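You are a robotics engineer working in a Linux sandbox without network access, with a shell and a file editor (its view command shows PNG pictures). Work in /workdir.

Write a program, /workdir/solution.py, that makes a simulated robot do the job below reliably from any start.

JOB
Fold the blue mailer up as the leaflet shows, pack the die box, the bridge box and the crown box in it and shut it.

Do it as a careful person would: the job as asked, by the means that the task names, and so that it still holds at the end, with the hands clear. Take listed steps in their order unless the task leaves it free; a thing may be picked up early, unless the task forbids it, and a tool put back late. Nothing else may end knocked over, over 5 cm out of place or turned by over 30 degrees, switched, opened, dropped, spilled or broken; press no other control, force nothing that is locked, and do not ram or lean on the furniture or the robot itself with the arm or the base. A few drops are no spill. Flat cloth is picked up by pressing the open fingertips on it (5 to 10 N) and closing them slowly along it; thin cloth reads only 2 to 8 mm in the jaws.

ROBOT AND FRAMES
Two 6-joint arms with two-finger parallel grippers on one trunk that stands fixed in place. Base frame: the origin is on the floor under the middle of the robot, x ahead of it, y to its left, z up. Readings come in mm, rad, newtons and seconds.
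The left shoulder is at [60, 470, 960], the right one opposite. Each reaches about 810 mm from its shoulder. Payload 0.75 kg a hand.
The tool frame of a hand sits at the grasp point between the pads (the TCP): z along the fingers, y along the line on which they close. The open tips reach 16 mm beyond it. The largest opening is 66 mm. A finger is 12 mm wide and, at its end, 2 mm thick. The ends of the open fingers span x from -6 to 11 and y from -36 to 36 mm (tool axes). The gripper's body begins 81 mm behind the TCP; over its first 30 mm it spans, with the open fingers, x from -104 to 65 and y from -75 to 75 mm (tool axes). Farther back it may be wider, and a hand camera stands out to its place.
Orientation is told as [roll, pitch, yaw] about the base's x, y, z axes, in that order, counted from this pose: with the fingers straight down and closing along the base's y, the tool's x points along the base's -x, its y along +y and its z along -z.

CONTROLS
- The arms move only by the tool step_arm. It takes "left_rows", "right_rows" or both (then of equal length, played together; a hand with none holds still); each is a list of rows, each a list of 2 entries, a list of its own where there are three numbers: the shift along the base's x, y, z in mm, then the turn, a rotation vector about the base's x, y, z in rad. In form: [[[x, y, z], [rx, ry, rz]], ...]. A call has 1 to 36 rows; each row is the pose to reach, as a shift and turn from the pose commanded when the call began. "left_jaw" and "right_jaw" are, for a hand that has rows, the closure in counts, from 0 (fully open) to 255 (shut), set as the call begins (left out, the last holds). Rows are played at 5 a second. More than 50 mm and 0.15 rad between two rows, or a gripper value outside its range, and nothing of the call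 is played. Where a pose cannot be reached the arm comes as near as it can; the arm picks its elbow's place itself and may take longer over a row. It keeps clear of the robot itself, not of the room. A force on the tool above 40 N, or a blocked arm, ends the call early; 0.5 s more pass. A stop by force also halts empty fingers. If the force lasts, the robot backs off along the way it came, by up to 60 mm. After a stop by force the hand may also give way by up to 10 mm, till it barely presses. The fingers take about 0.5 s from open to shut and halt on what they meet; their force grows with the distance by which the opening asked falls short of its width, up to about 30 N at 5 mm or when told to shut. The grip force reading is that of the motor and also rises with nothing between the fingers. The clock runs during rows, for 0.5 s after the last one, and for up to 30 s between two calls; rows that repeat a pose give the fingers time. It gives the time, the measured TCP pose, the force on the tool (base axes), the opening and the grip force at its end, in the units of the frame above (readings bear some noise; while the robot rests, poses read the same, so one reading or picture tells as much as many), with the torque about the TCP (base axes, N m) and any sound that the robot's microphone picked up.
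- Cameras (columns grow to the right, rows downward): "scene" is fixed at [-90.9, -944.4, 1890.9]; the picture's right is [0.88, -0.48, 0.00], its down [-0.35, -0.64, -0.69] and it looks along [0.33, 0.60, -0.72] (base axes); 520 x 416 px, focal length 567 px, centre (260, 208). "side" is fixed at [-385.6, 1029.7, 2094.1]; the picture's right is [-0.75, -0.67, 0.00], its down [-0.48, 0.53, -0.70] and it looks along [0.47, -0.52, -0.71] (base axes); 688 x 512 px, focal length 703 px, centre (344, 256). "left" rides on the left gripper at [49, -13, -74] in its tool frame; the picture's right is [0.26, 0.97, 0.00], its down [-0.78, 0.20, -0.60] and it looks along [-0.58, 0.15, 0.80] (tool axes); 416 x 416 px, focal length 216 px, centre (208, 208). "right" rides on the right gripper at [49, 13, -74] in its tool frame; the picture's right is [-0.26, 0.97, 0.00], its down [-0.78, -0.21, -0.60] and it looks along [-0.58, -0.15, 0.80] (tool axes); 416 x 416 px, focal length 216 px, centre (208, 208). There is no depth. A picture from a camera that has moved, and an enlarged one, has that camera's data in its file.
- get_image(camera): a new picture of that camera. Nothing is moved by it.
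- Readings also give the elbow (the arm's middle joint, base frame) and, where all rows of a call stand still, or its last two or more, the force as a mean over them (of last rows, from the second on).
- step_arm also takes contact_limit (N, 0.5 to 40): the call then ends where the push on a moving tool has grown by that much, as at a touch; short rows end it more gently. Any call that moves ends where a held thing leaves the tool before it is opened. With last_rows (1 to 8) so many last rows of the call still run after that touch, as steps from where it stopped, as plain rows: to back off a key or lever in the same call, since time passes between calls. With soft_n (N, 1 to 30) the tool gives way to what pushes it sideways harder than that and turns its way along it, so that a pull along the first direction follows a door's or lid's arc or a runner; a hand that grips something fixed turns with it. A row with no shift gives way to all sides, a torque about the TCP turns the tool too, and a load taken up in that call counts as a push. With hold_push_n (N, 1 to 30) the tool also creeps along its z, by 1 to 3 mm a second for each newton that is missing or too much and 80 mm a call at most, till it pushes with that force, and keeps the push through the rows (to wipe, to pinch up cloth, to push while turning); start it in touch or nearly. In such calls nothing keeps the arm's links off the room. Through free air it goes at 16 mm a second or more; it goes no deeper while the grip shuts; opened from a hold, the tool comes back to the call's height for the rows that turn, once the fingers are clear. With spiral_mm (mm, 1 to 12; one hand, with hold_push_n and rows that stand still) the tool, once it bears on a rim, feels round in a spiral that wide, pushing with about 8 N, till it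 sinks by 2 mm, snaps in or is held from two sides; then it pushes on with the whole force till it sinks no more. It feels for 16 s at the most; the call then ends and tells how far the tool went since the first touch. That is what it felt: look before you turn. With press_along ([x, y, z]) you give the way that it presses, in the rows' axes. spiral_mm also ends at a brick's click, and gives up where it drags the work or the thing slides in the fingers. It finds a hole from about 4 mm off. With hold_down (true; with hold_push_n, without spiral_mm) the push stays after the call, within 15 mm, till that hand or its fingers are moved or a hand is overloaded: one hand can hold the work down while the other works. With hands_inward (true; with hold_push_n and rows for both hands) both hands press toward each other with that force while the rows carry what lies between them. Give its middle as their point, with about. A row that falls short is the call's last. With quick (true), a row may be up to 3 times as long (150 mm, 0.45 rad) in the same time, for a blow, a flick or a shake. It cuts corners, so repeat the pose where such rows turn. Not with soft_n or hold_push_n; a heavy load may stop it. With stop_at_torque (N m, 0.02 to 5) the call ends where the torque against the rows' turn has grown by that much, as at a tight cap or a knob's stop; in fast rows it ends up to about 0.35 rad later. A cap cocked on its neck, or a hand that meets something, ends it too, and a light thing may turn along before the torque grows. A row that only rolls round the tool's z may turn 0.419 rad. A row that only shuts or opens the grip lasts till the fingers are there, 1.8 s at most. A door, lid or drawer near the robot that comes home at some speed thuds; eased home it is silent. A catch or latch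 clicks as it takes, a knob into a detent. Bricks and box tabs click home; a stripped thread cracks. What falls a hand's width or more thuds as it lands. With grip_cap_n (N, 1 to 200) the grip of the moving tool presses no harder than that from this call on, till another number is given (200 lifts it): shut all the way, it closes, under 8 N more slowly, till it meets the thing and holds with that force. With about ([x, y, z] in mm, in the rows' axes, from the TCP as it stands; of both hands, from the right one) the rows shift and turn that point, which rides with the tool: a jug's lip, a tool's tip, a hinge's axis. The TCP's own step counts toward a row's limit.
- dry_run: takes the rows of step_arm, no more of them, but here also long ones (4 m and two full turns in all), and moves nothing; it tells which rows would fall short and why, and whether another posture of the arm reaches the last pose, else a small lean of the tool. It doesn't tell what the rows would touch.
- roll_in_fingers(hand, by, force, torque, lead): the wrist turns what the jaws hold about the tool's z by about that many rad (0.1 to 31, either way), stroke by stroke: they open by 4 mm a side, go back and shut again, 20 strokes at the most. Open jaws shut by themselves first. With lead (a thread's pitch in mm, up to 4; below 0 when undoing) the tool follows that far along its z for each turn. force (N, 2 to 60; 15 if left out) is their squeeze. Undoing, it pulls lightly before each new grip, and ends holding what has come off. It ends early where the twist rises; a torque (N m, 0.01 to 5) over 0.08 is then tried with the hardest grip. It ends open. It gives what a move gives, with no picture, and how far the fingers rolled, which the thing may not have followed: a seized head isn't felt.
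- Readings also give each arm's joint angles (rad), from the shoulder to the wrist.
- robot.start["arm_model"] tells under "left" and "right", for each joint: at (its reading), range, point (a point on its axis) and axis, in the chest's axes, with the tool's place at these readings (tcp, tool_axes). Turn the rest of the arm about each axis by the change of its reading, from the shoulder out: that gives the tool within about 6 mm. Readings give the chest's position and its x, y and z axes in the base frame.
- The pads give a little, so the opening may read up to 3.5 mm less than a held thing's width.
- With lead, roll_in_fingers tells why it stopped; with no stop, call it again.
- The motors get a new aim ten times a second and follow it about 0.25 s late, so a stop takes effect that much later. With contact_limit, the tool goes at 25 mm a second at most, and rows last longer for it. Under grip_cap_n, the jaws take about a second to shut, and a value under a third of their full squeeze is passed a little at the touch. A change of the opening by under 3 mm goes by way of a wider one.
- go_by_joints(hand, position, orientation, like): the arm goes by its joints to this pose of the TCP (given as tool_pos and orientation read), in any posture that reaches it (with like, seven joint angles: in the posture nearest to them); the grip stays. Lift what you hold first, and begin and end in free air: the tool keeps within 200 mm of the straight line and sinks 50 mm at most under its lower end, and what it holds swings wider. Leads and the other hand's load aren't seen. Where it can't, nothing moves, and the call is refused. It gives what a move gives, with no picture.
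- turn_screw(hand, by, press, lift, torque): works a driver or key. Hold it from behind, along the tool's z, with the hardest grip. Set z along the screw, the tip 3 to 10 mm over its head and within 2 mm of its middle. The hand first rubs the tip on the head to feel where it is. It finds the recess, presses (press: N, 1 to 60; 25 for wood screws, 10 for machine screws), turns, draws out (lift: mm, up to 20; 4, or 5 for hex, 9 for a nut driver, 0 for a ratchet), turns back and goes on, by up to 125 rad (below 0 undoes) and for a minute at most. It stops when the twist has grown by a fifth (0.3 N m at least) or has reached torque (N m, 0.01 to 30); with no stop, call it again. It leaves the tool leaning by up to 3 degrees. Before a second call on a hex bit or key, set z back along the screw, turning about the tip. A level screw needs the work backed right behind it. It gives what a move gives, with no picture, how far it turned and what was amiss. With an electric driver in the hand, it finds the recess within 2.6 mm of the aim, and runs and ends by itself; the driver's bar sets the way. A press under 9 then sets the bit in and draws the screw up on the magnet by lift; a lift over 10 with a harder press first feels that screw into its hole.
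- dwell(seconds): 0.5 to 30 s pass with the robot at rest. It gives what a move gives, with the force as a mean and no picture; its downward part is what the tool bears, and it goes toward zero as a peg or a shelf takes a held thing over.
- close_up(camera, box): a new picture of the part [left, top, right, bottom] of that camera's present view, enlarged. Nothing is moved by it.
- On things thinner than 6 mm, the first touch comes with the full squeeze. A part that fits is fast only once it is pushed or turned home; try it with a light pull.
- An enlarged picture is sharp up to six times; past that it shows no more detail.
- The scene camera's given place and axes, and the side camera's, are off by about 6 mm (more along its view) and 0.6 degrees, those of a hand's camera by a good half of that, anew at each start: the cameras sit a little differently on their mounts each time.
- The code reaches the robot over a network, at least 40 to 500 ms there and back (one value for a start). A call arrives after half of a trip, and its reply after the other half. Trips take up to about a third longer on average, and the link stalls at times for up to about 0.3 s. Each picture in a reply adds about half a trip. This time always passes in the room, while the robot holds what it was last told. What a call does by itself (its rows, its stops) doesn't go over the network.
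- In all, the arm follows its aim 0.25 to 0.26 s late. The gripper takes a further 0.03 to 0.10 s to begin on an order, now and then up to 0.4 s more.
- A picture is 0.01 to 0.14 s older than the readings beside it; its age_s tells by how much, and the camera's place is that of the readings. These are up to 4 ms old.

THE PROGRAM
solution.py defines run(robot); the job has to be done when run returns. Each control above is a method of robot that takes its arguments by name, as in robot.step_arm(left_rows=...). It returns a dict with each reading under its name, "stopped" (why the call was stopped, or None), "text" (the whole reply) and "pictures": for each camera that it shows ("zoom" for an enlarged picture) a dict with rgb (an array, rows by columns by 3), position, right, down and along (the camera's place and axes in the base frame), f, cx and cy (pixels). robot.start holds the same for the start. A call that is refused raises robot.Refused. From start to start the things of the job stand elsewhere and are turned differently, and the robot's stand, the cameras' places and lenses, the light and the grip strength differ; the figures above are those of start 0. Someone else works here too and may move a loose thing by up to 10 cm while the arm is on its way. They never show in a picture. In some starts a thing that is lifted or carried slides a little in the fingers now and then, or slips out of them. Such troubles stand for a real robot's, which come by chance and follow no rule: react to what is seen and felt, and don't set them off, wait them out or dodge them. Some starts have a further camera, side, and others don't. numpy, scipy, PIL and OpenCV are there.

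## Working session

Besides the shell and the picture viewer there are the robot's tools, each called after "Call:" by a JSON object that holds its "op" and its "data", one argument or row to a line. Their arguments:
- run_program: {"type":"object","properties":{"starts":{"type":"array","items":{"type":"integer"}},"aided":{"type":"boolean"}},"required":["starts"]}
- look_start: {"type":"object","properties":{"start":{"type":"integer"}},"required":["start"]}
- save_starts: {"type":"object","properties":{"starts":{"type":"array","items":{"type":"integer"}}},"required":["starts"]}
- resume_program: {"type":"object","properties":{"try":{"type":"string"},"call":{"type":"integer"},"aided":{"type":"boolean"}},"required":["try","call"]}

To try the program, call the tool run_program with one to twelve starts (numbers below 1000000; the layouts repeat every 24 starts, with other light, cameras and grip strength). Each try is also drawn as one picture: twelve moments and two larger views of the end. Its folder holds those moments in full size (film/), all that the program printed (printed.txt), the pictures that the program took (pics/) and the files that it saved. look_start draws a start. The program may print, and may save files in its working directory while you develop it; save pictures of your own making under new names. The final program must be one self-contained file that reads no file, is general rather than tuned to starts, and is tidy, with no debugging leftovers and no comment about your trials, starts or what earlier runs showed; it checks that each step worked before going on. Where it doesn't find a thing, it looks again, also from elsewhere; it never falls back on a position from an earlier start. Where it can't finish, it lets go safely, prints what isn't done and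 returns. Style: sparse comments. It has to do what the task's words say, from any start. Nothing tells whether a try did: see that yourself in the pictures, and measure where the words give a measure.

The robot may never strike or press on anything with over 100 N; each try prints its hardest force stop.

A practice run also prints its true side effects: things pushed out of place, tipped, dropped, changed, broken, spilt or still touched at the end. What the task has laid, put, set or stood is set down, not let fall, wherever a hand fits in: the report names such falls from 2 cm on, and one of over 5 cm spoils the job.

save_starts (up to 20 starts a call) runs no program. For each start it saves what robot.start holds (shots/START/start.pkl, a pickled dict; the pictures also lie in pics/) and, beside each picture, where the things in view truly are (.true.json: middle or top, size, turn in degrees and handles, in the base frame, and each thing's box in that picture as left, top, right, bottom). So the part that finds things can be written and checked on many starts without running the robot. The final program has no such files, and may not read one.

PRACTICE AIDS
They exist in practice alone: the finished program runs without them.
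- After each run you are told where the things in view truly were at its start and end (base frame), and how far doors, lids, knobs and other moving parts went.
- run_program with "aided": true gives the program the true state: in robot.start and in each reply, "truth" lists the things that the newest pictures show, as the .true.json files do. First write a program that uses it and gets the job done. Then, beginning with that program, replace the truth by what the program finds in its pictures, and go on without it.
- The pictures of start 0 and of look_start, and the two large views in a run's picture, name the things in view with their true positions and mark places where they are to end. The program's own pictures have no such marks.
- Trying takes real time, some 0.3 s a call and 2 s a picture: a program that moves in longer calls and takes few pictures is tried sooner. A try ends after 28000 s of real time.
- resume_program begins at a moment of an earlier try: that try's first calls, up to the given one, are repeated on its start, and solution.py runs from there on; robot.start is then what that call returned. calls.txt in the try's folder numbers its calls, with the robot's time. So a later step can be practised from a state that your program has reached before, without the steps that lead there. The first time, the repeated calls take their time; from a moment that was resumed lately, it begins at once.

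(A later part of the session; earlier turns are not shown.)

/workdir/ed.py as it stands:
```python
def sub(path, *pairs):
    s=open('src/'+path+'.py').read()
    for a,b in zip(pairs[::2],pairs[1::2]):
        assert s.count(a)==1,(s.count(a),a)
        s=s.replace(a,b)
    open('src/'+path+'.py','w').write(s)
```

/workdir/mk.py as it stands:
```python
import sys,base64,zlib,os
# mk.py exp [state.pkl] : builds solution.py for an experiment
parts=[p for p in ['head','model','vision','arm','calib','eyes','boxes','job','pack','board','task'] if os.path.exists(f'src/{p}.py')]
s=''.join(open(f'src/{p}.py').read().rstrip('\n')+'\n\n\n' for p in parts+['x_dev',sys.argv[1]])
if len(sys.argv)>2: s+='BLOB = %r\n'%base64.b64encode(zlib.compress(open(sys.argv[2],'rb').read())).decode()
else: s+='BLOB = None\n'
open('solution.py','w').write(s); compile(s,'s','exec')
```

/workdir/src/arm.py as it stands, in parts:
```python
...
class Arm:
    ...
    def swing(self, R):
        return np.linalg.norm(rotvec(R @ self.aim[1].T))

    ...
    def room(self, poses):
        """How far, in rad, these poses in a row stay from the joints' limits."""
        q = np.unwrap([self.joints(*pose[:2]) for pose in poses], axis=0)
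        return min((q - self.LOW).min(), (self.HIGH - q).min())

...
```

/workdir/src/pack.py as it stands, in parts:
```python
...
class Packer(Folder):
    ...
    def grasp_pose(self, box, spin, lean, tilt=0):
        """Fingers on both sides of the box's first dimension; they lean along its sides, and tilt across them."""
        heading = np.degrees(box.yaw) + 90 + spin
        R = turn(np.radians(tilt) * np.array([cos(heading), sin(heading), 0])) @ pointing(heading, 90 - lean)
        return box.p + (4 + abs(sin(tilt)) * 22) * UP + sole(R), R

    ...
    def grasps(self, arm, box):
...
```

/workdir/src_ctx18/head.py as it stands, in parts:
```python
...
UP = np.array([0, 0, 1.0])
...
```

```bash
cd /workdir && cat src/board.py; grep -E "push|grasp" mock0.txt | cut -c1-160
```

```text
# ---------------------------------------------------------------- the board
# Places on the table are complex numbers here.
def flat(p):
    return p[..., 0] + 1j * p[..., 1]


def level(z):
    return np.array([z.real, z.imag, 0])


def _pushes(spread=95.0):
    """How the board goes before a fingertip that sticks to its edge, in its own axes and for ever longer ways.

    Gives the point touched, the edge's inward normal, the fingertip's way, and the board's shift and turn."""
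    edges = [(normal * (1j * offset - depth), normal, normal * np.exp(1j * np.radians(slant)))
             for axis, depth, offsets in ((1, 42.5, range(-100, 101, 20)), (1j, 120, (-24, 0, 24)))
             for normal in (axis, -axis) for offset in offsets for slant in range(-36, 37, 12)]
    point, normal, way = np.array(edges).T
    shift, spin, steps = 0, 0, []
    for length in range(2, 121, 2):
        lever = point * np.exp(1j * spin)
        rate = (lever.conj() * way).imag / (spread ** 2 + abs(lever) ** 2)
        drift = way - 1j * lever * rate
        sticks = abs(np.angle(drift * (normal * np.exp(1j * spin)).conj())) < np.radians(24)
        shift, spin = shift + np.where(sticks, 2 * drift, 1e4), spin + 2 * rate
        if length % 10 == 0:
            steps.append((point, normal, way * length, shift, spin))
    point, normal, way, shift, spin = np.transpose(steps, (1, 2, 0))[:, abs(steps[0][3]) < 1e3]
    return point, normal, way, shift, spin.real


POINT, NORMAL, WAY, SHIFT, SPIN = _pushes()
RIM = np.r_[[x + 1j * y for x in (-42.5, 42.5) for y in np.linspace(-120, 120, 11)], 120j, -120j]


def clearance(*mailers):
    """A function that tells how far places are from these mailers, seen from above; below zero inside them."""
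    free = np.ones((500, 500), np.uint8)
    for m in mailers:
        for R, p, outline in zip(*m.frames(), OUTLINE):
            cv2.fillConvexPoly(free, np.round((p + outline @ R[:, :2].T)[:, :2] / 2 + [0, 250]).astype(np.int32), 0)
    distance = 2 * (cv2.distanceTransform(free, cv2.DIST_L2, 5) - cv2.distanceTransform(1 - free, cv2.DIST_L2, 5))
    return lambda z: distance[np.clip(z.imag / 2 + 250.5, 0, 499).astype(int), np.clip(z.real / 2 + 0.5, 0, 499).astype(int)]


def rim(z, yaw):
    return z[..., None] + np.exp(1j * yaw)[..., None] * RIM


class Mover(Packer):
    def inland(self, z):
        """How far places are from the table's near and right edges."""
        return np.minimum(z.real - self.near, z.imag - self.right_edge)

    def can_touch(self, z, normal, overhang):
        """Whether a hand gets to these places without leaning over the board by more than overhang degrees."""
        reached = False
        for arm in self.arms:
            back = flat(arm.shoulder) - z
            lean = np.interp(abs(back), (585, 640, 725), (0, 14, 40))
            reached = reached | (abs(back) < 725) & (lean * (back * normal.conj()).real < overhang * abs(back))
        return reached & (self.inland(z) > 9)

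    def routes(self, fault):
        """The first pushes of those series of up to three that best mend this fault of the board's place, best first."""
        board, gap = self.blocks['board'], clearance(self.mailer)
        overhang = 8 if self.riders() else 28

        def room(z, yaw):
            edge = rim(z, yaw)
            leaflet = np.maximum(682 - edge.real, np.minimum(-35 - edge.imag, 770 - edge.real))
            return np.minimum(np.minimum(gap(edge) - 6, leaflet).min(-1), self.inland(z) - 36)

        z, yaw, first, spent = np.array([flat(board.p)]), np.array([board.yaw]), None, np.zeros(1)
        least, found = min(0, room(z, yaw)[0]), []
        for _ in range(3):
            z, yaw = z[:, None, None], yaw[:, None, None]
            axes = np.exp(1j * yaw)
            touch, z, yaw = z + axes * POINT, z + axes * SHIFT, yaw + SPIN
            good = self.can_touch(touch, axes * NORMAL, overhang) & self.can_touch(touch + axes * WAY, axes * NORMAL, overhang)
            good &= gap(touch) > 22
            good[good] = room(z[good], yaw[good]) >= least
            before, *push = np.nonzero(good := np.logical_and.accumulate(good, -1))
            z, yaw = z[good], yaw[good]
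            first = np.column_stack(push) if first is None else first[before]
            spent = spent[before] + 5 + abs(WAY[tuple(push)]) / 30 + 8 * abs(SPIN[tuple(push)])
            cost = spent + fault(z, yaw)
            order = np.argsort(cost)
            found += [(cost[k], tuple(first[k])) for k in order[:400]]
            cells = np.round(np.column_stack([z.real / 20, z.imag / 20, yaw / 0.15])[order])
            kept = order[np.sort(np.unique(cells, axis=0, return_index=True)[1])[:200]]
            z, yaw, first, spent = z[kept], yaw[kept], first[kept], spent[kept]
        return list(dict.fromkeys(push for _, push in sorted(found)))

    def pusher(self, push):
        """An arm and the poses of its shut hand for this push: before the edge, at it, and at the end."""
        board = self.blocks['board']
        point, normal, way = (board.R @ level(z[push]) for z in (POINT, NORMAL, WAY))
        for dip, arm, aside, roll in itertools.product(range(85, 40, -5), self.arms[::-1], (0, 20, -20), (0, 45, -45, 90, -90)):
            R = pointing(bearing(board.p + point + way / 2 - arm.shoulder) + aside, dip, roll)
            p = board.p + point + sole(R) + 0.5 * UP
            if arm.room([(p, R), (p + way, R)]) < 0.04:
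                continue
            while finger_gap(board.top, p, R, 0) < 0.5:
                p = p - normal
            poses = [(p - 9 * normal, R), (p, R), (p + way, R)]
            if not (self.hindrance(arm, poses[:2], 0, ['board'], alone=True, margin=2)
                    or self.hindrance(arm, poses[2:], 0, list(self.blocks), alone=True)):
                return arm, poses

    def push_board(self, _, fault):
        """Slides the board, with what stands on it, by one push."""
        for push in self.routes(fault)[:60]:
            if found := self.pusher(push):
                break
        else:
            raise Trouble('the board cannot be pushed')
        arm, ((before, R), (touch, _), (end, _)) = found
        board, force = self.blocks['board'], 1.5 * unit(end - touch)
        self.travel(self.other(arm), *self.parking(self.other(arm)), OPEN)
        self.travel(arm, before + 9 * UP, R, 0, 50)
        self.settle(arm)
        self.move({arm: [(before, R, -UP)]}, speed=30)
        self.done.add('board moved')
        for p in np.linspace(touch, end, 2 + int(abs(WAY[push]) / 35))[1:]:
            self.move({arm: [(p, R, force - UP)]}, speed=45)
            self.settle(arm, within=4)
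            self.glimpse('push', arm)
        self.move({arm: [(arm.p - 6 * force + 4 * UP, R), self.over(arm, end - 10 * force, R, 70)]}, speed=70)
        self.travel(arm, *self.parking(arm), OPEN)
        print('   push', arm.name, POINT[push], np.round(WAY[push]), 'from', board.p[:2], np.degrees(board.yaw).round(), 'expect', (board.p + board.R @ level(SHIFT[push]))[:2], np.degrees(board.yaw + SPIN[push]).round())
        self.note_board(board.p, board.R @ level(SHIFT[push]), SPIN[push])
        self.follow_board(35 + abs(WAY[push]) / 2)

    def riders(self):
        return [box for name, box in self.blocks.items() if name in BOXES and self.blocks['board'].gap(box.p[None]) < 0]

    def note_board(self, pivot, shift, spin):
        for block in self.riders() + [self.blocks['board']]:
            self.blocks[block.name] = Block(block.name, pivot + shift + turn(spin * UP) @ (block.p - pivot), block.yaw + spin)

    def follow_board(self, radius):
        """Finds the board by the boxes on it, if it can: over the table's edge its outline is lost against the floor."""
        riders, seen = self.riders(), {}
        if len(riders) < 2:
            return self.find('board', self.blocks['board'].p, radius)
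        for k, views in enumerate(self.sights(self.blocks['board'].p)):
            seen.update({box: found for box in riders if (found := spot(box.name, views, box.p, radius))})
            if k and len(seen) > 1:
                old, new = (flat(np.array([box.p for box in boxes])) for boxes in (seen, seen.values()))
                spin = np.angle(((new - new.mean()) * (old - old.mean()).conj()).sum())
                self.note_board(level(old.mean()), level(new.mean() - old.mean()), spin)
                self.spotted(self.blocks['board'])
                return self.blocks['board']
        raise Trouble('the boxes on the board were not found')

    def displaced(self, z, yaw):
        """By how much the board is farther from where it was found than it should end."""
        return np.maximum(0, abs(z - flat(self.home.p)) - 18) + np.maximum(0, np.degrees(abs(yaw - self.home.yaw)) - 10)

    def awkward(self, blanks):
        """A measure of how much the board hinders these blanks, or keeps its boxes from the right hand."""
        board, gap, shoulder = self.blocks['board'], clearance(*blanks), flat(self.right.shoulder)
        seats = [flat((self.blocks[name].p - board.p) @ board.R) for name in BOXES if name in self.blocks]

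        def fault(z, yaw):
            total = np.maximum(0, 14 - gap(rim(z, yaw)).min(-1))
            for seat in seats:
                away = (z - shoulder) * np.exp(-1j * yaw) + seat
                wrist = np.hypot(np.maximum(0, abs(away.real) - 15), np.maximum(0, abs(away.imag) - 125))
                total = total + np.maximum(0, wrist - 585) / 2
            return total
        return fault
push the board aside
   push right (-0-120j) 50j from [455.6 -49.3] -66.0 expect [501.3 -29. ] -66.0
push the board aside
   push right (-42.5-20j) (98+21j) from [501.3 -29. ] -66.0 expect [ 563.4 -105.6] -59.0
   grasp (0, 36, 0) seat (16, 12) slant 53
   grasp (0, 8, 0) seat (4, 8) slant 14
   grasp (180, -16, 0) seat (16, 8) slant 8
push the board back
   push right (42.5-0j) (-100+0j) from [ 563.4 -105.6] -59.0 expect [512.4 -19.6] -59.0
push the board back
   push left 120j -50j from [512.4 -19.6] -59.0 expect [469.4 -45.1] -59.0
```

```bash
cd /workdir && python - <<'EOF'
from ed import sub
sub('pack',
"""        spins = (0, 90, 180, 270) if box.size[0] == box.size[1] else (0, 180)
        for spin, lean in itertools.product(spins, range(-36, 41, 4)):
            for tilt in (0, 4, -4, 8, -8):
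                p, R = self.grasp_pose(box, spin, lean, tilt)
                if arm.room([(p, R), (p - 50 * R[:, 2], R), (p + 30 * UP, R)]) > 0.02:
                    yield spin, lean, tilt
                    break
""", """        \"\"\"The grasps within reach, each with its rank. A box that is taken a little askew turns in the jaws.\"\"\"
        spins = (0, 90, 180, 270) if box.size[0] == box.size[1] else (0, 180)
        for spin, skew, lean in itertools.product(spins, (0, 12, -12), range(-36, 41, 4)):
            for tilt in (0, 4, -4, 8, -8):
                p, R = self.grasp_pose(box, spin + skew, lean, tilt)
                if arm.room([(p, R), (p - 50 * R[:, 2], R), (p + 30 * UP, R)]) > 0.02:
                    yield 1.5 * abs(tilt) + 0.15 * abs(lean) + abs(skew) + arm.swing(R), (spin + skew, lean, tilt)
                    break
""",
"""        grasps = [(1.5 * abs(grasp[2]) + 0.15 * abs(grasp[1]) + arm.swing(self.grasp_pose(box, *grasp)[1]), grasp)
                  for grasp in self.grasps(arm, box)]
""", """        grasps = list(self.grasps(arm, box))
""")
EOF
python mk.py e49 && time python mockall.py 0 14 2>&1 | cut -c1-250; grep -h "grasp (" mock0.txt mock14.txt; nproc
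```

```text
0 ok 962 {'push the board aside': 2, 'press the left side home': 3, 'press the right side home': 3, 'push the board back': 2} {'fold the front wall': ['hands 18 apart'], 'fold the right back ear': ['hands 20 apart']}
14 ok 904 {'push the board aside': 1, 'press the left side home': 3, 'press the right side home': 3, 'push the board back': 1} {'fold the front wall': ['hands 18 apart'], 'fold the right back ear': ['hands 20 apart']}
   grasp (168, -32, 0) seat (24, 12) slant 14
   grasp (0, 8, 0) seat (4, 8) slant 14
   grasp (180, -16, 0) seat (16, 8) slant 8
   grasp (180, -16, 0) seat (16, 12) slant 12
   grasp (0, -4, 0) seat (4, 8) slant 8
   grasp (0, -16, 0) seat (16, 8) slant 8
2
real	0m46.888s
user	0m45.496s
sys	0m1.524s
```

Call:
{"op": "run_program", "data": {
  "starts": [10,11,17,27,31,48,30,38,43,45,25,51],
  "aided": true
}}

```text
start 10: the program ran to its end; ended at 997 s after 661 calls; force stops 0; side effects: none; picture: runs/116_start10/film.png
truly, at the start (base frame, mm): blue mailer middle [367.0, 187.0, 741.0], turned -85.0 degrees; die box middle [488.0, -231.0, 755.0], turned 112.0 degrees; blue mailer inside top [371.0, 188.0, 743.0], turned -85.0 degrees; bridge box middle [570.0, -207.0, 754.0], turned 106.0 degrees; crown box middle [647.0, -185.0, 754.0], turned 100.0 degrees; blue mailer right front ear middle [289.0, 71.0, 741.0], turned to -0.0 degrees (shut 90.0, open 0.0); blue mailer right outer wall middle [377.0, 67.0, 741.0], turned to -0.0 degrees (shut 90.0, open 0.0); blue mailer front wall middle [279.0, 180.0, 741.0], turned to 0.0 degrees (shut 90.0, open 0.0); blue mailer right wall top middle [380.0, 31.0, 741.0], turned to 0.0 degrees (shut 90.0, open 0.0); blue mailer right inner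 wall middle [383.0, -4.0, 741.0], turned to 0.0 degrees (shut 90.0, open 0.0); blue mailer right back ear middle [464.0, 85.0, 741.0], turned to 0.0 degrees (shut 90.0, open 0.0); blue mailer back wall middle [456.0, 195.0, 741.0], turned to -0.0 degrees (shut 90.0, open 0.0); blue mailer left front ear middle [271.0, 290.0, 741.0], turned to -0.0 degrees (shut 90.0, open 0.0); blue mailer left outer wall middle [358.0, 308.0, 741.0], turned to -0.0 degrees (shut 90.0, open 0.0); dispatch board middle [565.0, -209.0, 742.0], turned 106.0 degrees; blue mailer left back ear middle [446.0, 304.0, 741.0], turned to 0.0 degrees (shut 90.0, open 0.0)
truly, at the end (base frame, mm): blue mailer middle [359.0, 131.0, 741.0], turned -84.0 degrees; die box middle [375.0, 168.0, 753.0], turned -86.0 degrees; blue mailer inside top [363.0, 132.0, 743.0], turned -84.0 degrees; bridge box middle [339.0, 97.0, 752.0], turned 97.0 degrees; crown box middle [387.0, 106.0, 752.0], turned 96.0 degrees; folded teal shirt middle [478.0, 593.0, 769.0], turned -89.0 degrees; folded teal shirt middle [485.0, 596.0, 749.0], turned -91.0 degrees; dispatch board middle [565.0, -209.0, 742.0], turned 106.0 degrees; blue mailer left wall top middle [350.0, 216.0, 807.0], turned to 85.6 degrees (shut 90.0, open 0.0); blue mailer left outer wall middle [350.0, 219.0, 774.0], turned to 89.5 degrees (shut 90.0, open 0.0); blue mailer left back ear middle [385.0, 220.0, 775.0], turned to 89.4 degrees (shut 90.0, open 0.0); blue mailer left inner wall middle [350.0, 212.0, 775.0], turned to 93.7 degrees (shut 90.0, open 0.0); blue mailer left front ear middle [315.0, 212.0, 775.0], turned to 89.4 degrees (shut 90.0, open 0.0); blue mailer left lid wing middle [360.0, 208.0, 780.0], turned to 91.1 degrees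 (shut 90.0, open 0.0); blue mailer lid middle [368.0, 132.0, 804.0], turned to 98.6 degrees (shut 90.0, open 0.0)
truly, parts that move: blue mailer right front ear turns from 90 (shut) to 0 (open) degrees: -0 at the start, -134.8 to 160.5 on the way, 89.4 at the end; blue mailer right outer wall turns from 90 (shut) to 0 (open) degrees: -0 at the start, -1.7 to 90.7 on the way, 89.5 at the end; blue mailer front wall turns from 90 (shut) to 0 (open) degrees: 0 at the start, 0 to 88.3 on the way, 84 at the end; blue mailer right wall top turns from 90 (shut) to 0 (open) degrees: 0 at the start, -0.3 to 89.1 on the way, 86.7 at the end; blue mailer right inner wall turns from 90 (shut) to 0 (open) degrees: 0 at the start, 0 to 109.4 on the way, 92.6 at the end; blue mailer right back ear turns from 90 (shut) to 0 (open) degrees: 0 at the start, 0 to 169.6 on the way, 89.4 at the end; blue mailer back wall turns from 90 (shut) to 0 (open) degrees: -0 at the start, -0.2 to 88.7 on the way, 83.8 at the end; blue mailer left front ear turns from 90 (shut) to 0 (open) degrees: -0 at the start, -1.1 to 157.5 on the way, 89.4 at the end
DONE 658 72 {'raise the left inner wall': 2, 'raise the front wall': 2, 'let go of the mailer': 4, 'steady the mailer from the left': 2}

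start 11: the program ran to its end; ended at 1050 s after 669 calls; force stops 0; side effects: none; picture: runs/116_start11/film.png
truly, at the start (base frame, mm): blue mailer middle [357.0, 98.0, 741.0], turned -108.0 degrees; die box middle [601.0, -196.0, 755.0], turned -76.0 degrees; blue mailer inside top [360.0, 96.0, 743.0], turned -108.0 degrees; bridge box middle [516.0, -207.0, 754.0], turned -83.0 degrees; crown box middle [437.0, -217.0, 754.0], turned -89.0 degrees; blue mailer front wall middle [272.0, 125.0, 741.0], turned to 0.0 degrees (shut 90.0, open 0.0); blue mailer left front ear middle [306.0, 229.0, 741.0], turned to -0.0 degrees (shut 90.0, open 0.0); blue mailer left outer wall middle [393.0, 213.0, 741.0], turned to -0.0 degrees (shut 90.0, open 0.0); blue mailer back wall middle [442.0, 71.0, 741.0], turned to -0.0 degrees (shut 90.0, open 0.0); blue mailer right front ear middle [240.0, 19.0, 741.0], turned to -0.0 degrees (shut 90.0, open 0.0); blue mailer right outer wall middle [320.0, -18.0, 741.0], turned to -0.0 degrees (shut 90.0, open 0.0); blue mailer left wall top middle [404.0, 247.0, 741.0], turned to 0.0 degrees (shut 90.0, open 0.0); blue mailer left back ear middle [473.0, 176.0, 741.0], turned to 0.0 degrees (shut 90.0, open 0.0); blue mailer right back ear middle [407.0, -34.0, 741.0], turned to 0.0 degrees (shut 90.0, open 0.0); blue mailer right wall top middle [309.0, -52.0, 741.0], turned to 0.0 degrees (shut 90.0, open 0.0); blue mailer left inner wall middle [415.0, 281.0, 741.0], turned to 0.0 degrees (shut 90.0, open 0.0)
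truly, at the end (base frame, mm): blue mailer middle [356.0, 127.0, 741.0], turned -82.0 degrees; die box middle [368.0, 164.0, 753.0], turned -81.0 degrees; blue mailer inside top [359.0, 127.0, 743.0], turned -82.0 degrees; bridge box middle [332.0, 94.0, 752.0], turned -82.0 degrees; crown box middle [381.0, 102.0, 752.0], turned -84.0 degrees; folded teal shirt middle [479.0, 643.0, 769.0], turned -89.0 degrees; folded teal shirt middle [486.0, 646.0, 749.0], turned -91.0 degrees; dispatch board middle [521.0, -206.0, 742.0], turned -82.0 degrees; blue mailer left wall top middle [344.0, 211.0, 807.0], turned to 85.8 degrees (shut 90.0, open 0.0); blue mailer left back ear middle [378.0, 216.0, 775.0], turned to 89.4 degrees (shut 90.0, open 0.0); blue mailer left outer wall middle [343.0, 215.0, 774.0], turned to 89.5 degrees (shut 90.0, open 0.0); blue mailer left inner wall middle [344.0, 208.0, 775.0], turned to 93.6 degrees (shut 90.0, open 0.0); blue mailer left lid wing middle [354.0, 204.0, 780.0], turned to 91.9 degrees (shut 90.0, open 0.0); blue mailer left front ear middle [309.0, 206.0, 775.0], turned to 89.4 degrees (shut 90.0, open 0.0); blue mailer lid middle [364.0, 128.0, 804.0], turned to 98.6 degrees (shut 90.0, open 0.0)
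truly, parts that move: blue mailer front wall turns from 90 (shut) to 0 (open) degrees: 0 at the start, -0.1 to 88 on the way, 83.8 at the end; blue mailer left front ear turns from 90 (shut) to 0 (open) degrees: -0 at the start, -1.3 to 157.3 on the way, 89.4 at the end; blue mailer left outer wall turns from 90 (shut) to 0 (open) degrees: -0 at the start, -0.1 to 90.6 on the way, 89.5 at the end; blue mailer back wall turns from 90 (shut) to 0 (open) degrees: -0 at the start, -0.3 to 88.3 on the way, 83.7 at the end; blue mailer right front ear turns from 90 (shut) to 0 (open) degrees: -0 at the start, -134.7 to 162.6 on the way, 89.4 at the end; blue mailer right outer wall turns from 90 (shut) to 0 (open) degrees: -0 at the start, -1.5 to 91.8 on the way, 89.5 at the end; blue mailer left wall top turns from 90 (shut) to 0 (open) degrees: 0 at the start, -1 to 89.1 on the way, 85.8 at the end; blue mailer left back ear turns from 90 (shut) to 0 (open) degrees: 0 at the start, 0 to 96.6 on the way, 89.4 at the end
DONE 666 70 {'raise the left inner wall': 2, 'raise the front wall': 2, 'let go of the mailer': 4, 'steady the mailer from the left': 2}

start 17: the program ran to its end; ended at 1410 s after 854 calls; force stops 0; side effects: none; picture: runs/116_start17/film.png
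truly, at the start (base frame, mm): blue mailer middle [410.0, 302.0, 741.0], turned -111.0 degrees; die box middle [439.0, -157.0, 755.0], turned 96.0 degrees; blue mailer inside top [414.0, 300.0, 743.0], turned -111.0 degrees; bridge box middle [524.0, -156.0, 754.0], turned 90.0 degrees; crown box middle [604.0, -155.0, 754.0], turned 84.0 degrees; blue mailer back wall middle [493.0, 270.0, 741.0], turned to -0.0 degrees (shut 90.0, open 0.0); blue mailer right outer wall middle [366.0, 189.0, 741.0], turned to -0.0 degrees (shut 90.0, open 0.0); blue mailer right back ear middle [452.0, 168.0, 741.0], turned to 0.0 degrees (shut 90.0, open 0.0); blue mailer front wall middle [327.0, 334.0, 741.0], turned to 0.0 degrees (shut 90.0, open 0.0); blue mailer right wall top middle [353.0, 156.0, 741.0], turned to 0.0 degrees (shut 90.0, open 0.0); blue mailer right front ear middle [288.0, 231.0, 741.0], turned to -0.0 degrees (shut 90.0, open 0.0); blue mailer left outer wall middle [454.0, 415.0, 741.0], turned to -0.0 degrees (shut 90.0, open 0.0); blue mailer left back ear middle [531.0, 373.0, 741.0], turned to 0.0 degrees (shut 90.0, open 0.0); blue mailer lid middle [574.0, 238.0, 741.0], turned to -0.0 degrees (shut 90.0, open 0.0); blue mailer right inner wall middle [340.0, 123.0, 741.0], turned to 0.0 degrees (shut 90.0, open 0.0); blue mailer right lid wing middle [538.0, 144.0, 741.0], turned to 0.0 degrees (shut 90.0, open 0.0)
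truly, at the end (base frame, mm): blue mailer middle [363.0, 133.0, 741.0], turned -83.0 degrees; blue mailer inside top [367.0, 133.0, 743.0], turned -83.0 degrees; bridge box middle [339.0, 101.0, 752.0], turned 99.0 degrees; crown box middle [386.0, 108.0, 752.0], turned 98.0 degrees; folded teal shirt middle [529.0, 693.0, 769.0], turned -89.0 degrees; folded teal shirt middle [536.0, 696.0, 749.0], turned -91.0 degrees; dispatch board middle [531.0, -171.0, 742.0], turned 92.0 degrees; blue mailer left wall top middle [352.0, 217.0, 807.0], turned to 87.2 degrees (shut 90.0, open 0.0); blue mailer left outer wall middle [351.0, 221.0, 774.0], turned to 89.5 degrees (shut 90.0, open 0.0); blue mailer left back ear middle [386.0, 222.0, 775.0], turned to 89.4 degrees (shut 90.0, open 0.0); blue mailer left inner wall middle [352.0, 213.0, 775.0], turned to 92.1 degrees (shut 90.0, open 0.0); blue mailer left lid wing middle [362.0, 209.0, 780.0], turned to 92.2 degrees (shut 90.0, open 0.0); blue mailer left front ear middle [317.0, 213.0, 775.0], turned to 89.4 degrees (shut 90.0, open 0.0); blue mailer lid middle [371.0, 134.0, 804.0], turned to 98.6 degrees (shut 90.0, open 0.0)
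truly, parts that move: blue mailer back wall turns from 90 (shut) to 0 (open) degrees: -0 at the start, -0.3 to 88 on the way, 83.8 at the end; blue mailer right outer wall turns from 90 (shut) to 0 (open) degrees: -0 at the start, -1.4 to 91.4 on the way, 89.5 at the end; blue mailer right back ear turns from 90 (shut) to 0 (open) degrees: 0 at the start, -3 to 167.7 on the way, 89.4 at the end; blue mailer front wall turns from 90 (shut) to 0 (open) degrees: 0 at the start, 0 to 88.9 on the way, 83.8 at the end; blue mailer right wall top turns from 90 (shut) to 0 (open) degrees: 0 at the start, -0.4 to 90.5 on the way, 87 at the end; blue mailer right front ear turns from 90 (shut) to 0 (open) degrees: -0 at the start, -134.8 to 163.3 on the way, 89.4 at the end; blue mailer left outer wall turns from 90 (shut) to 0 (open) degrees: -0 at the start, -0.3 to 90.7 on the way, 89.5 at the end; blue mailer left back ear turns from 90 (shut) to 0 (open) degrees: 0 at the start, 0 to 99.2 on the way, 89.4 at the end
DONE 851 88 {'push the board aside': 5, 'bring the blank into place': 3, 'raise the left inner wall': 2, 'fold the front wall': 3, 'let go of the mailer': 4, 'steady the mailer from the left': 2, 'draw the mailer to the right hand': 2, 'lock the right side': 3}

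start 27: the program ran to its end; ended at 739 s after 408 calls; force stops 1, the hardest at 40 N; side effects: case board was pushed out of place; picture: runs/116_start27/film.png
truly, at the start (base frame, mm): blue mailer middle [399.0, 325.0, 741.0], turned -66.0 degrees; die box middle [606.0, -81.0, 755.0], turned -102.0 degrees; blue mailer inside top [403.0, 327.0, 743.0], turned -66.0 degrees; bridge box middle [525.0, -55.0, 754.0], turned -108.0 degrees; crown box middle [449.0, -31.0, 754.0], turned -114.0 degrees; blue mailer left back ear middle [435.0, 461.0, 741.0], turned to 0.0 degrees (shut 90.0, open 0.0); blue mailer left outer wall middle [351.0, 436.0, 741.0], turned to -0.0 degrees (shut 90.0, open 0.0); blue mailer back wall middle [481.0, 361.0, 741.0], turned to -0.0 degrees (shut 90.0, open 0.0); blue mailer left wall top middle [336.0, 469.0, 741.0], turned to 0.0 degrees (shut 90.0, open 0.0); blue mailer left inner wall middle [322.0, 501.0, 741.0], turned to 0.0 degrees (shut 90.0, open 0.0); blue mailer left lid wing middle [521.0, 488.0, 741.0], turned to 0.0 degrees (shut 90.0, open 0.0); blue mailer left front ear middle [275.0, 391.0, 741.0], turned to -0.0 degrees (shut 90.0, open 0.0); blue mailer lid middle [561.0, 396.0, 741.0], turned to -0.0 degrees (shut 90.0, open 0.0); blue mailer front wall middle [318.0, 290.0, 741.0], turned to 0.0 degrees (shut 90.0, open 0.0); blue mailer right back ear middle [524.0, 259.0, 741.0], turned to 0.0 degrees (shut 90.0, open 0.0); blue mailer right outer wall middle [448.0, 214.0, 741.0], turned to -0.0 degrees (shut 90.0, open 0.0)
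truly, at the end (base frame, mm): blue mailer middle [447.0, 154.0, 741.0], turned -92.0 degrees; die box middle [669.0, -110.0, 755.0], turned -79.0 degrees; blue mailer inside top [451.0, 154.0, 743.0], turned -92.0 degrees; bridge box middle [585.0, -118.0, 754.0], turned -85.0 degrees; crown box middle [506.0, -125.0, 754.0], turned -91.0 degrees; blue mailer left inner wall middle [453.0, 340.0, 760.0], turned to 34.7 degrees (shut 90.0, open 0.0); folded teal shirt middle [529.0, 743.0, 769.0], turned -89.0 degrees; folded teal shirt middle [536.0, 746.0, 749.0], turned -91.0 degrees; blue mailer left wall top middle [452.0, 310.0, 742.0], turned to -0.3 degrees (shut 90.0, open 0.0); blue mailer left front ear middle [370.0, 266.0, 761.0], turned to 0.5 degrees (shut 90.0, open 0.0); blue mailer left outer wall middle [451.0, 275.0, 742.0], turned to 0.0 degrees (shut 90.0, open 0.0); blue mailer left back ear middle [537.0, 238.0, 767.0], turned to 86.0 degrees (shut 90.0, open 0.0); dispatch board middle [590.0, -117.0, 742.0], turned -85.0 degrees; blue mailer right inner wall middle [441.0, -38.0, 743.0], turned to 0.5 degrees (shut 90.0, open 0.0); blue mailer front wall middle [366.0, 156.0, 762.0], turned to 39.2 degrees (shut 90.0, open 0.0)
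truly, parts that move: blue mailer left back ear turns from 90 (shut) to 0 (open) degrees: 0 at the start, 0 to 87.5 on the way, 86 at the end; blue mailer left outer wall turns from 90 (shut) to 0 (open) degrees: -0 at the start, -0.4 to 0.9 on the way, 0 at the end; blue mailer back wall turns from 90 (shut) to 0 (open) degrees: -0 at the start, -0.8 to 4.8 on the way, 0 at the end; blue mailer left wall top turns from 90 (shut) to 0 (open) degrees: 0 at the start, -1.4 to 0.3 on the way, -0.3 at the end; blue mailer left inner wall turns from 90 (shut) to 0 (open) degrees: 0 at the start, 0 to 73.7 on the way, 34.7 at the end; blue mailer left lid wing turns from 90 (shut) to 0 (open) degrees: 0 at the start, 0 to 0.5 on the way, 0.4 at the end; blue mailer left front ear turns from 90 (shut) to 0 (open) degrees: -0 at the start, -0 to 0.6 on the way, 0.5 at the end; blue mailer lid turns from 90 (shut) to 0 (open) degrees: -0 at the start, -0 to 1.8 on the way, 0.1 at the end
FAILED 405 Trouble('could not bring the blank into place') {'push the board aside': 4, 'bring the blank into place': 7, 'raise the left inner wall': 2, 'raise the front wall': 3, 'fold the front wall': 6}

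start 31: the program ran to its end; ended at 1094 s after 756 calls; force stops 1, the hardest at 40 N; side effects: none; picture: runs/116_start31/film.png
truly, at the start (base frame, mm): blue mailer middle [403.0, 244.0, 741.0], turned -104.0 degrees; die box middle [592.0, -88.0, 755.0], turned -93.0 degrees; blue mailer inside top [406.0, 243.0, 743.0], turned -104.0 degrees; bridge box middle [508.0, -76.0, 754.0], turned -99.0 degrees; crown box middle [429.0, -64.0, 754.0], turned -105.0 degrees; blue mailer right inner wall middle [357.0, 58.0, 741.0], turned to 0.0 degrees (shut 90.0, open 0.0); blue mailer front wall middle [317.0, 265.0, 741.0], turned to 0.0 degrees (shut 90.0, open 0.0); blue mailer right wall top middle [365.0, 92.0, 741.0], turned to 0.0 degrees (shut 90.0, open 0.0); blue mailer back wall middle [489.0, 223.0, 741.0], turned to -0.0 degrees (shut 90.0, open 0.0); dispatch board middle [513.0, -76.0, 742.0], turned -99.0 degrees; blue mailer right outer wall middle [374.0, 127.0, 741.0], turned to -0.0 degrees (shut 90.0, open 0.0); blue mailer right front ear middle [291.0, 158.0, 741.0], turned to -0.0 degrees (shut 90.0, open 0.0); blue mailer left outer wall middle [432.0, 362.0, 741.0], turned to -0.0 degrees (shut 90.0, open 0.0); blue mailer right back ear middle [461.0, 116.0, 741.0], turned to 0.0 degrees (shut 90.0, open 0.0); blue mailer left front ear middle [344.0, 372.0, 741.0], turned to -0.0 degrees (shut 90.0, open 0.0); blue mailer left back ear middle [514.0, 330.0, 741.0], turned to 0.0 degrees (shut 90.0, open 0.0)
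truly, at the end (base frame, mm): blue mailer middle [367.0, 120.0, 741.0], turned -83.0 degrees; die box middle [375.0, 157.0, 753.0], turned -84.0 degrees; blue mailer inside top [371.0, 121.0, 743.0], turned -83.0 degrees; bridge box middle [340.0, 89.0, 752.0], turned -84.0 degrees; crown box middle [390.0, 95.0, 752.0], turned -84.0 degrees; folded teal shirt middle [528.0, 693.0, 769.0], turned -89.0 degrees; folded teal shirt middle [535.0, 696.0, 749.0], turned -91.0 degrees; blue mailer left wall top middle [357.0, 205.0, 807.0], turned to 85.6 degrees (shut 90.0, open 0.0); blue mailer left outer wall middle [357.0, 208.0, 774.0], turned to 89.5 degrees (shut 90.0, open 0.0); blue mailer left back ear middle [392.0, 209.0, 775.0], turned to 89.4 degrees (shut 90.0, open 0.0); blue mailer left inner wall middle [358.0, 201.0, 775.0], turned to 93.8 degrees (shut 90.0, open 0.0); blue mailer left lid wing middle [367.0, 198.0, 780.0], turned to 91.0 degrees (shut 90.0, open 0.0); blue mailer left front ear middle [322.0, 201.0, 775.0], turned to 89.4 degrees (shut 90.0, open 0.0); dispatch board middle [521.0, -82.0, 742.0], turned -92.0 degrees
truly, parts that move: blue mailer right inner wall turns from 90 (shut) to 0 (open) degrees: 0 at the start, 0 to 104.5 on the way, 92.1 at the end; blue mailer front wall turns from 90 (shut) to 0 (open) degrees: 0 at the start, 0 to 89.4 on the way, 83.8 at the end; blue mailer right wall top turns from 90 (shut) to 0 (open) degrees: 0 at the start, -0.5 to 90.1 on the way, 87.3 at the end; blue mailer back wall turns from 90 (shut) to 0 (open) degrees: -0 at the start, -0.3 to 89.7 on the way, 83.8 at the end; blue mailer right outer wall turns from 90 (shut) to 0 (open) degrees: -0 at the start, -1.9 to 90.4 on the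 way, 89.5 at the end; blue mailer right front ear turns from 90 (shut) to 0 (open) degrees: -0 at the start, -133.9 to 159.7 on the way, 89.4 at the end; blue mailer left outer wall turns from 90 (shut) to 0 (open) degrees: -0 at the start, -0.4 to 90.6 on the way, 89.5 at the end; blue mailer right back ear turns from 90 (shut) to 0 (open) degrees: 0 at the start, -2 to 172 on the way, 89.4 at the end
DONE 753 82 {'bring the blank into place': 2, 'raise the left inner wall': 2, 'raise the front wall': 2, 'fold the front wall': 2, 'let go of the mailer': 4, 'steady the mailer from the left': 2, 'push the board back': 2}

start 48: the program ran to its end; ended at 539 s after 338 calls; force stops 1, the hardest at 40 N; side effects: case board was pushed out of place; picture: runs/116_start48/film.png
truly, at the start (base frame, mm): blue mailer middle [394.0, 269.0, 741.0], turned -79.0 degrees; die box middle [529.0, -16.0, 755.0], turned -60.0 degrees; blue mailer inside top [398.0, 269.0, 743.0], turned -79.0 degrees; bridge box middle [452.0, -51.0, 754.0], turned -66.0 degrees; crown box middle [379.0, -84.0, 754.0], turned -72.0 degrees; blue mailer front wall middle [307.0, 252.0, 741.0], turned to 0.0 degrees (shut 90.0, open 0.0); blue mailer back wall middle [482.0, 286.0, 741.0], turned to -0.0 degrees (shut 90.0, open 0.0); blue mailer left outer wall middle [371.0, 387.0, 741.0], turned to -0.0 degrees (shut 90.0, open 0.0); blue mailer left front ear middle [287.0, 360.0, 741.0], turned to -0.0 degrees (shut 90.0, open 0.0); blue mailer right outer wall middle [417.0, 150.0, 741.0], turned to -0.0 degrees (shut 90.0, open 0.0); blue mailer left back ear middle [459.0, 393.0, 741.0], turned to 0.0 degrees (shut 90.0, open 0.0); dispatch board middle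 [456.0, -49.0, 742.0], turned -66.0 degrees; blue mailer left wall top middle [364.0, 423.0, 741.0], turned to 0.0 degrees (shut 90.0, open 0.0); blue mailer right front ear middle [329.0, 144.0, 741.0], turned to -0.0 degrees (shut 90.0, open 0.0); blue mailer right back ear middle [501.0, 177.0, 741.0], turned to 0.0 degrees (shut 90.0, open 0.0); blue mailer right inner wall middle [431.0, 80.0, 741.0], turned to 0.0 degrees (shut 90.0, open 0.0)
truly, at the end (base frame, mm): blue mailer middle [373.0, 127.0, 773.0], turned -89.0 degrees; die box middle [600.0, -87.0, 755.0], turned -50.0 degrees; blue mailer inside top [378.0, 127.0, 772.0], turned -89.0 degrees; bridge box middle [530.0, -134.0, 754.0], turned -58.0 degrees; crown box middle [461.0, -176.0, 754.0], turned -65.0 degrees; blue mailer left inner wall middle [379.0, 314.0, 788.0], turned to 32.0 degrees (shut 90.0, open 0.0); folded teal shirt middle [528.0, 743.0, 769.0], turned -89.0 degrees; blue mailer left wall top middle [370.0, 284.0, 774.0], turned to 0.1 degrees (shut 90.0, open 0.0); folded teal shirt middle [535.0, 746.0, 749.0], turned -91.0 degrees; blue mailer left front ear middle [351.0, 221.0, 832.0], turned to 67.2 degrees (shut 90.0, open 0.0); blue mailer left outer wall middle [371.0, 248.0, 773.0], turned to 0.6 degrees (shut 90.0, open 0.0); blue mailer left back ear middle [449.0, 218.0, 767.0], turned to 79.0 degrees (shut 90.0, open 0.0); blue mailer right inner wall middle [379.0, -65.0, 774.0], turned to 0.6 degrees (shut 90.0, open 0.0); dispatch board middle [535.0, -133.0, 742.0], turned -57.0 degrees; blue mailer left lid wing middle [538.0, 232.0, 742.0], turned to 0.9 degrees (shut 90.0, open 0.0); blue mailer right wall top middle [377.0, -30.0, 773.0], turned to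 0.3 degrees (shut 90.0, open 0.0)
truly, parts that move: blue mailer front wall turns from 90 (shut) to 0 (open) degrees: 0 at the start, 0 to 88.4 on the way, 63.5 at the end; blue mailer back wall turns from 90 (shut) to 0 (open) degrees: -0 at the start, -0.4 to 76.6 on the way, 33.6 at the end; blue mailer left outer wall turns from 90 (shut) to 0 (open) degrees: -0 at the start, -0.2 to 1.1 on the way, 0.6 at the end; blue mailer left front ear turns from 90 (shut) to 0 (open) degrees: -0 at the start, -1.3 to 158.6 on the way, 67.2 at the end; blue mailer right outer wall turns from 90 (shut) to 0 (open) degrees: -0 at the start, -3.8 to 0.6 on the way, 0.1 at the end; blue mailer left back ear turns from 90 (shut) to 0 (open) degrees: 0 at the start, 0 to 85.9 on the way, 79 at the end; blue mailer left wall top turns from 90 (shut) to 0 (open) degrees: 0 at the start, -1.5 to 1.4 on the way, 0.1 at the end; blue mailer right front ear turns from 90 (shut) to 0 (open) degrees: -0 at the start, -134.9 to 3.9 on the way, -66.5 at the end
FAILED 336 Trouble('the mailer was lost from sight') {'push the board aside': 2, 'bring the blank into place': 2, 'raise the left inner wall': 2, 'raise the front wall': 3, 'fold the front wall': 2}

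start 30: the program ran to its end; ended at 235 s after 152 calls; force stops 0; side effects: case board was pushed out of place; picture: runs/116_start30/film.png
truly, at the start (base frame, mm): blue mailer middle [414.0, 211.0, 741.0], turned -67.0 degrees; die box middle [568.0, -33.0, 755.0], turned 41.0 degrees; blue mailer inside top [418.0, 213.0, 743.0], turned -67.0 degrees; bridge box middle [616.0, -103.0, 754.0], turned 34.0 degrees; crown box middle [661.0, -169.0, 754.0], turned 28.0 degrees; blue mailer front wall middle [332.0, 177.0, 741.0], turned to 0.0 degrees (shut 90.0, open 0.0); blue mailer right outer wall middle [461.0, 100.0, 741.0], turned to -0.0 degrees (shut 90.0, open 0.0); blue mailer back wall middle [496.0, 246.0, 741.0], turned to -0.0 degrees (shut 90.0, open 0.0); blue mailer right front ear middle [376.0, 76.0, 741.0], turned to -0.0 degrees (shut 90.0, open 0.0); blue mailer left outer wall middle [367.0, 323.0, 741.0], turned to -0.0 degrees (shut 90.0, open 0.0); blue mailer left front ear middle [291.0, 279.0, 741.0], turned to -0.0 degrees (shut 90.0, open 0.0); blue mailer right wall top middle [475.0, 66.0, 741.0], turned to 0.0 degrees (shut 90.0, open 0.0); blue mailer right back ear middle [538.0, 144.0, 741.0], turned to 0.0 degrees (shut 90.0, open 0.0); blue mailer left back ear middle [452.0, 346.0, 741.0], turned to 0.0 degrees (shut 90.0, open 0.0); blue mailer left wall top middle [353.0, 356.0, 741.0], turned to 0.0 degrees (shut 90.0, open 0.0); blue mailer right inner wall middle [489.0, 34.0, 741.0], turned to 0.0 degrees (shut 90.0, open 0.0)
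truly, at the end (base frame, mm): blue mailer middle [251.0, 229.0, 740.0], turned -69.0 degrees; die box middle [526.0, -115.0, 755.0], turned 64.0 degrees; blue mailer inside top [254.0, 230.0, 742.0], turned -69.0 degrees; bridge box middle [598.0, -159.0, 754.0], turned 58.0 degrees; crown box middle [666.0, -201.0, 754.0], turned 52.0 degrees; blue mailer left lid wing middle [378.0, 387.0, 742.0], turned to 0.7 degrees (shut 90.0, open 0.0); folded teal shirt middle [529.0, 643.0, 769.0], turned -89.0 degrees; blue mailer left back ear middle [293.0, 362.0, 751.0], turned to 21.3 degrees (shut 90.0, open 0.0); folded teal shirt middle [536.0, 646.0, 749.0], turned -91.0 degrees; blue mailer left inner wall middle [181.0, 408.0, 736.0], turned to 0.0 degrees (shut 90.0, open 0.0); blue mailer left wall top middle [194.0, 375.0, 737.0], turned to 0.0 degrees (shut 90.0, open 0.0); blue mailer left outer wall middle [207.0, 342.0, 738.0], turned to -0.7 degrees (shut 90.0, open 0.0); blue mailer lid middle [415.0, 293.0, 743.0], turned to -0.9 degrees (shut 90.0, open 0.0); blue mailer tuck flap middle [493.0, 323.0, 743.0], turned to 0.0 degrees (shut 90.0, open 0.0); blue mailer back wall middle [334.0, 261.0, 743.0], turned to -1.8 degrees (shut 90.0, open 0.0); blue mailer left front ear middle [129.0, 300.0, 735.0], turned to 0.0 degrees (shut 90.0, open 0.0)
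truly, parts that move: blue mailer front wall turns from 90 (shut) to 0 (open) degrees: 0 at the start, 0 to 0.2 on the way, 0.1 at the end; blue mailer right outer wall turns from 90 (shut) to 0 (open) degrees: -0 at the start, -0 to -0 on the way, -0 at the end; blue mailer back wall turns from 90 (shut) to 0 (open) degrees: -0 at the start, -1.8 to -0 on the way, -1.8 at the end; blue mailer right front ear turns from 90 (shut) to 0 (open) degrees: -0 at the start, -0 to 0.2 on the way, 0.2 at the end; blue mailer left outer wall turns from 90 (shut) to 0 (open) degrees: -0 at the start, -0.7 to 0.1 on the way, -0.7 at the end; blue mailer left front ear turns from 90 (shut) to 0 (open) degrees: -0 at the start, -0 to -0 on the way, 0 at the end; blue mailer right wall top turns from 90 (shut) to 0 (open) degrees: 0 at the start, 0 to 1.4 on the way, 0.7 at the end; blue mailer right back ear turns from 90 (shut) to 0 (open) degrees: 0 at the start, 0 to 0.2 on the way, 0.2 at the end
FAILED 148 Stopped('a move was cut short: right hand out of reach, approached as far as the arm can') {'push the board aside': 3, 'fold the left back ear': 3}

start 38: the program ran to its end; ended at 1035 s after 699 calls; force stops 0; side effects: none; picture: runs/116_start38/film.png
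truly, at the start (base frame, mm): blue mailer middle [378.0, 189.0, 741.0], turned -99.0 degrees; die box middle [393.0, -116.0, 755.0], turned 88.0 degrees; blue mailer inside top [382.0, 188.0, 743.0], turned -99.0 degrees; bridge box middle [478.0, -128.0, 754.0], turned 81.0 degrees; crown box middle [557.0, -139.0, 754.0], turned 75.0 degrees; blue mailer front wall middle [290.0, 203.0, 741.0], turned to -0.0 degrees (shut 90.0, open 0.0); blue mailer back wall middle [466.0, 174.0, 741.0], turned to -0.0 degrees (shut 90.0, open 0.0); blue mailer right outer wall middle [358.0, 69.0, 741.0], turned to -0.0 degrees (shut 90.0, open 0.0); blue mailer left outer wall middle [397.0, 308.0, 741.0], turned to -0.0 degrees (shut 90.0, open 0.0); blue mailer right front ear middle [274.0, 94.0, 741.0], turned to -0.0 degrees (shut 90.0, open 0.0); blue mailer left front ear middle [309.0, 311.0, 741.0], turned to -0.0 degrees (shut 90.0, open 0.0); blue mailer right back ear middle [447.0, 66.0, 741.0], turned to 0.0 degrees (shut 90.0, open 0.0); blue mailer left back ear middle [482.0, 283.0, 741.0], turned to 0.0 degrees (shut 90.0, open 0.0); blue mailer right wall top middle [353.0, 34.0, 741.0], turned to 0.0 degrees (shut 90.0, open 0.0); blue mailer left wall top middle [403.0, 343.0, 741.0], turned to 0.0 degrees (shut 90.0, open 0.0); blue mailer lid middle [552.0, 160.0, 741.0], turned to -0.0 degrees (shut 90.0, open 0.0)
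truly, at the end (base frame, mm): blue mailer middle [362.0, 134.0, 741.0], turned -85.0 degrees; die box middle [381.0, 173.0, 753.0], turned -84.0 degrees; bridge box middle [339.0, 101.0, 752.0], turned 95.0 degrees; crown box middle [387.0, 111.0, 752.0], turned 96.0 degrees; folded teal shirt middle [529.0, 643.0, 769.0], turned -89.0 degrees; folded teal shirt middle [536.0, 646.0, 749.0], turned -91.0 degrees; dispatch board middle [469.0, -135.0, 742.0], turned 92.0 degrees; blue mailer left wall top middle [354.0, 219.0, 807.0], turned to 84.1 degrees (shut 90.0, open 0.0); blue mailer left outer wall middle [354.0, 223.0, 774.0], turned to 89.5 degrees (shut 90.0, open 0.0); blue mailer left back ear middle [389.0, 222.0, 775.0], turned to 89.4 degrees (shut 90.0, open 0.0); blue mailer left inner wall middle [355.0, 215.0, 775.0], turned to 95.2 degrees (shut 90.0, open 0.0); blue mailer left front ear middle [320.0, 216.0, 775.0], turned to 89.4 degrees (shut 90.0, open 0.0); blue mailer left lid wing middle [364.0, 211.0, 781.0], turned to 91.2 degrees (shut 90.0, open 0.0); blue mailer lid middle [371.0, 135.0, 805.0], turned to 97.7 degrees (shut 90.0, open 0.0)
truly, parts that move: blue mailer front wall turns from 90 (shut) to 0 (open) degrees: -0 at the start, -0 to 88.9 on the way, 83.8 at the end; blue mailer back wall turns from 90 (shut) to 0 (open) degrees: -0 at the start, -0.1 to 88.5 on the way, 83.7 at the end; blue mailer right outer wall turns from 90 (shut) to 0 (open) degrees: -0 at the start, -1.9 to 91.1 on the way, 89.5 at the end; blue mailer left outer wall turns from 90 (shut) to 0 (open) degrees: -0 at the start, -0.1 to 90.6 on the way, 89.5 at the end; blue mailer right front ear turns from 90 (shut) to 0 (open) degrees: -0 at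 the start, -133.9 to 159.6 on the way, 89.4 at the end; blue mailer left front ear turns from 90 (shut) to 0 (open) degrees: -0 at the start, -0.8 to 156.4 on the way, 89.4 at the end; blue mailer right back ear turns from 90 (shut) to 0 (open) degrees: 0 at the start, -1.6 to 170 on the way, 89.4 at the end; blue mailer left back ear turns from 90 (shut) to 0 (open) degrees: 0 at the start, 0 to 94.7 on the way, 89.4 at the end
DONE 696 73 {'bring the blank into place': 2, 'raise the left inner wall': 2, 'let go of the mailer': 4, 'steady the mailer from the left': 2}

start 43: the program ran to its end; ended at 1231 s after 758 calls; force stops 1, the hardest at 44 N; side effects: case board was pushed out of place; picture: runs/116_start43/film.png
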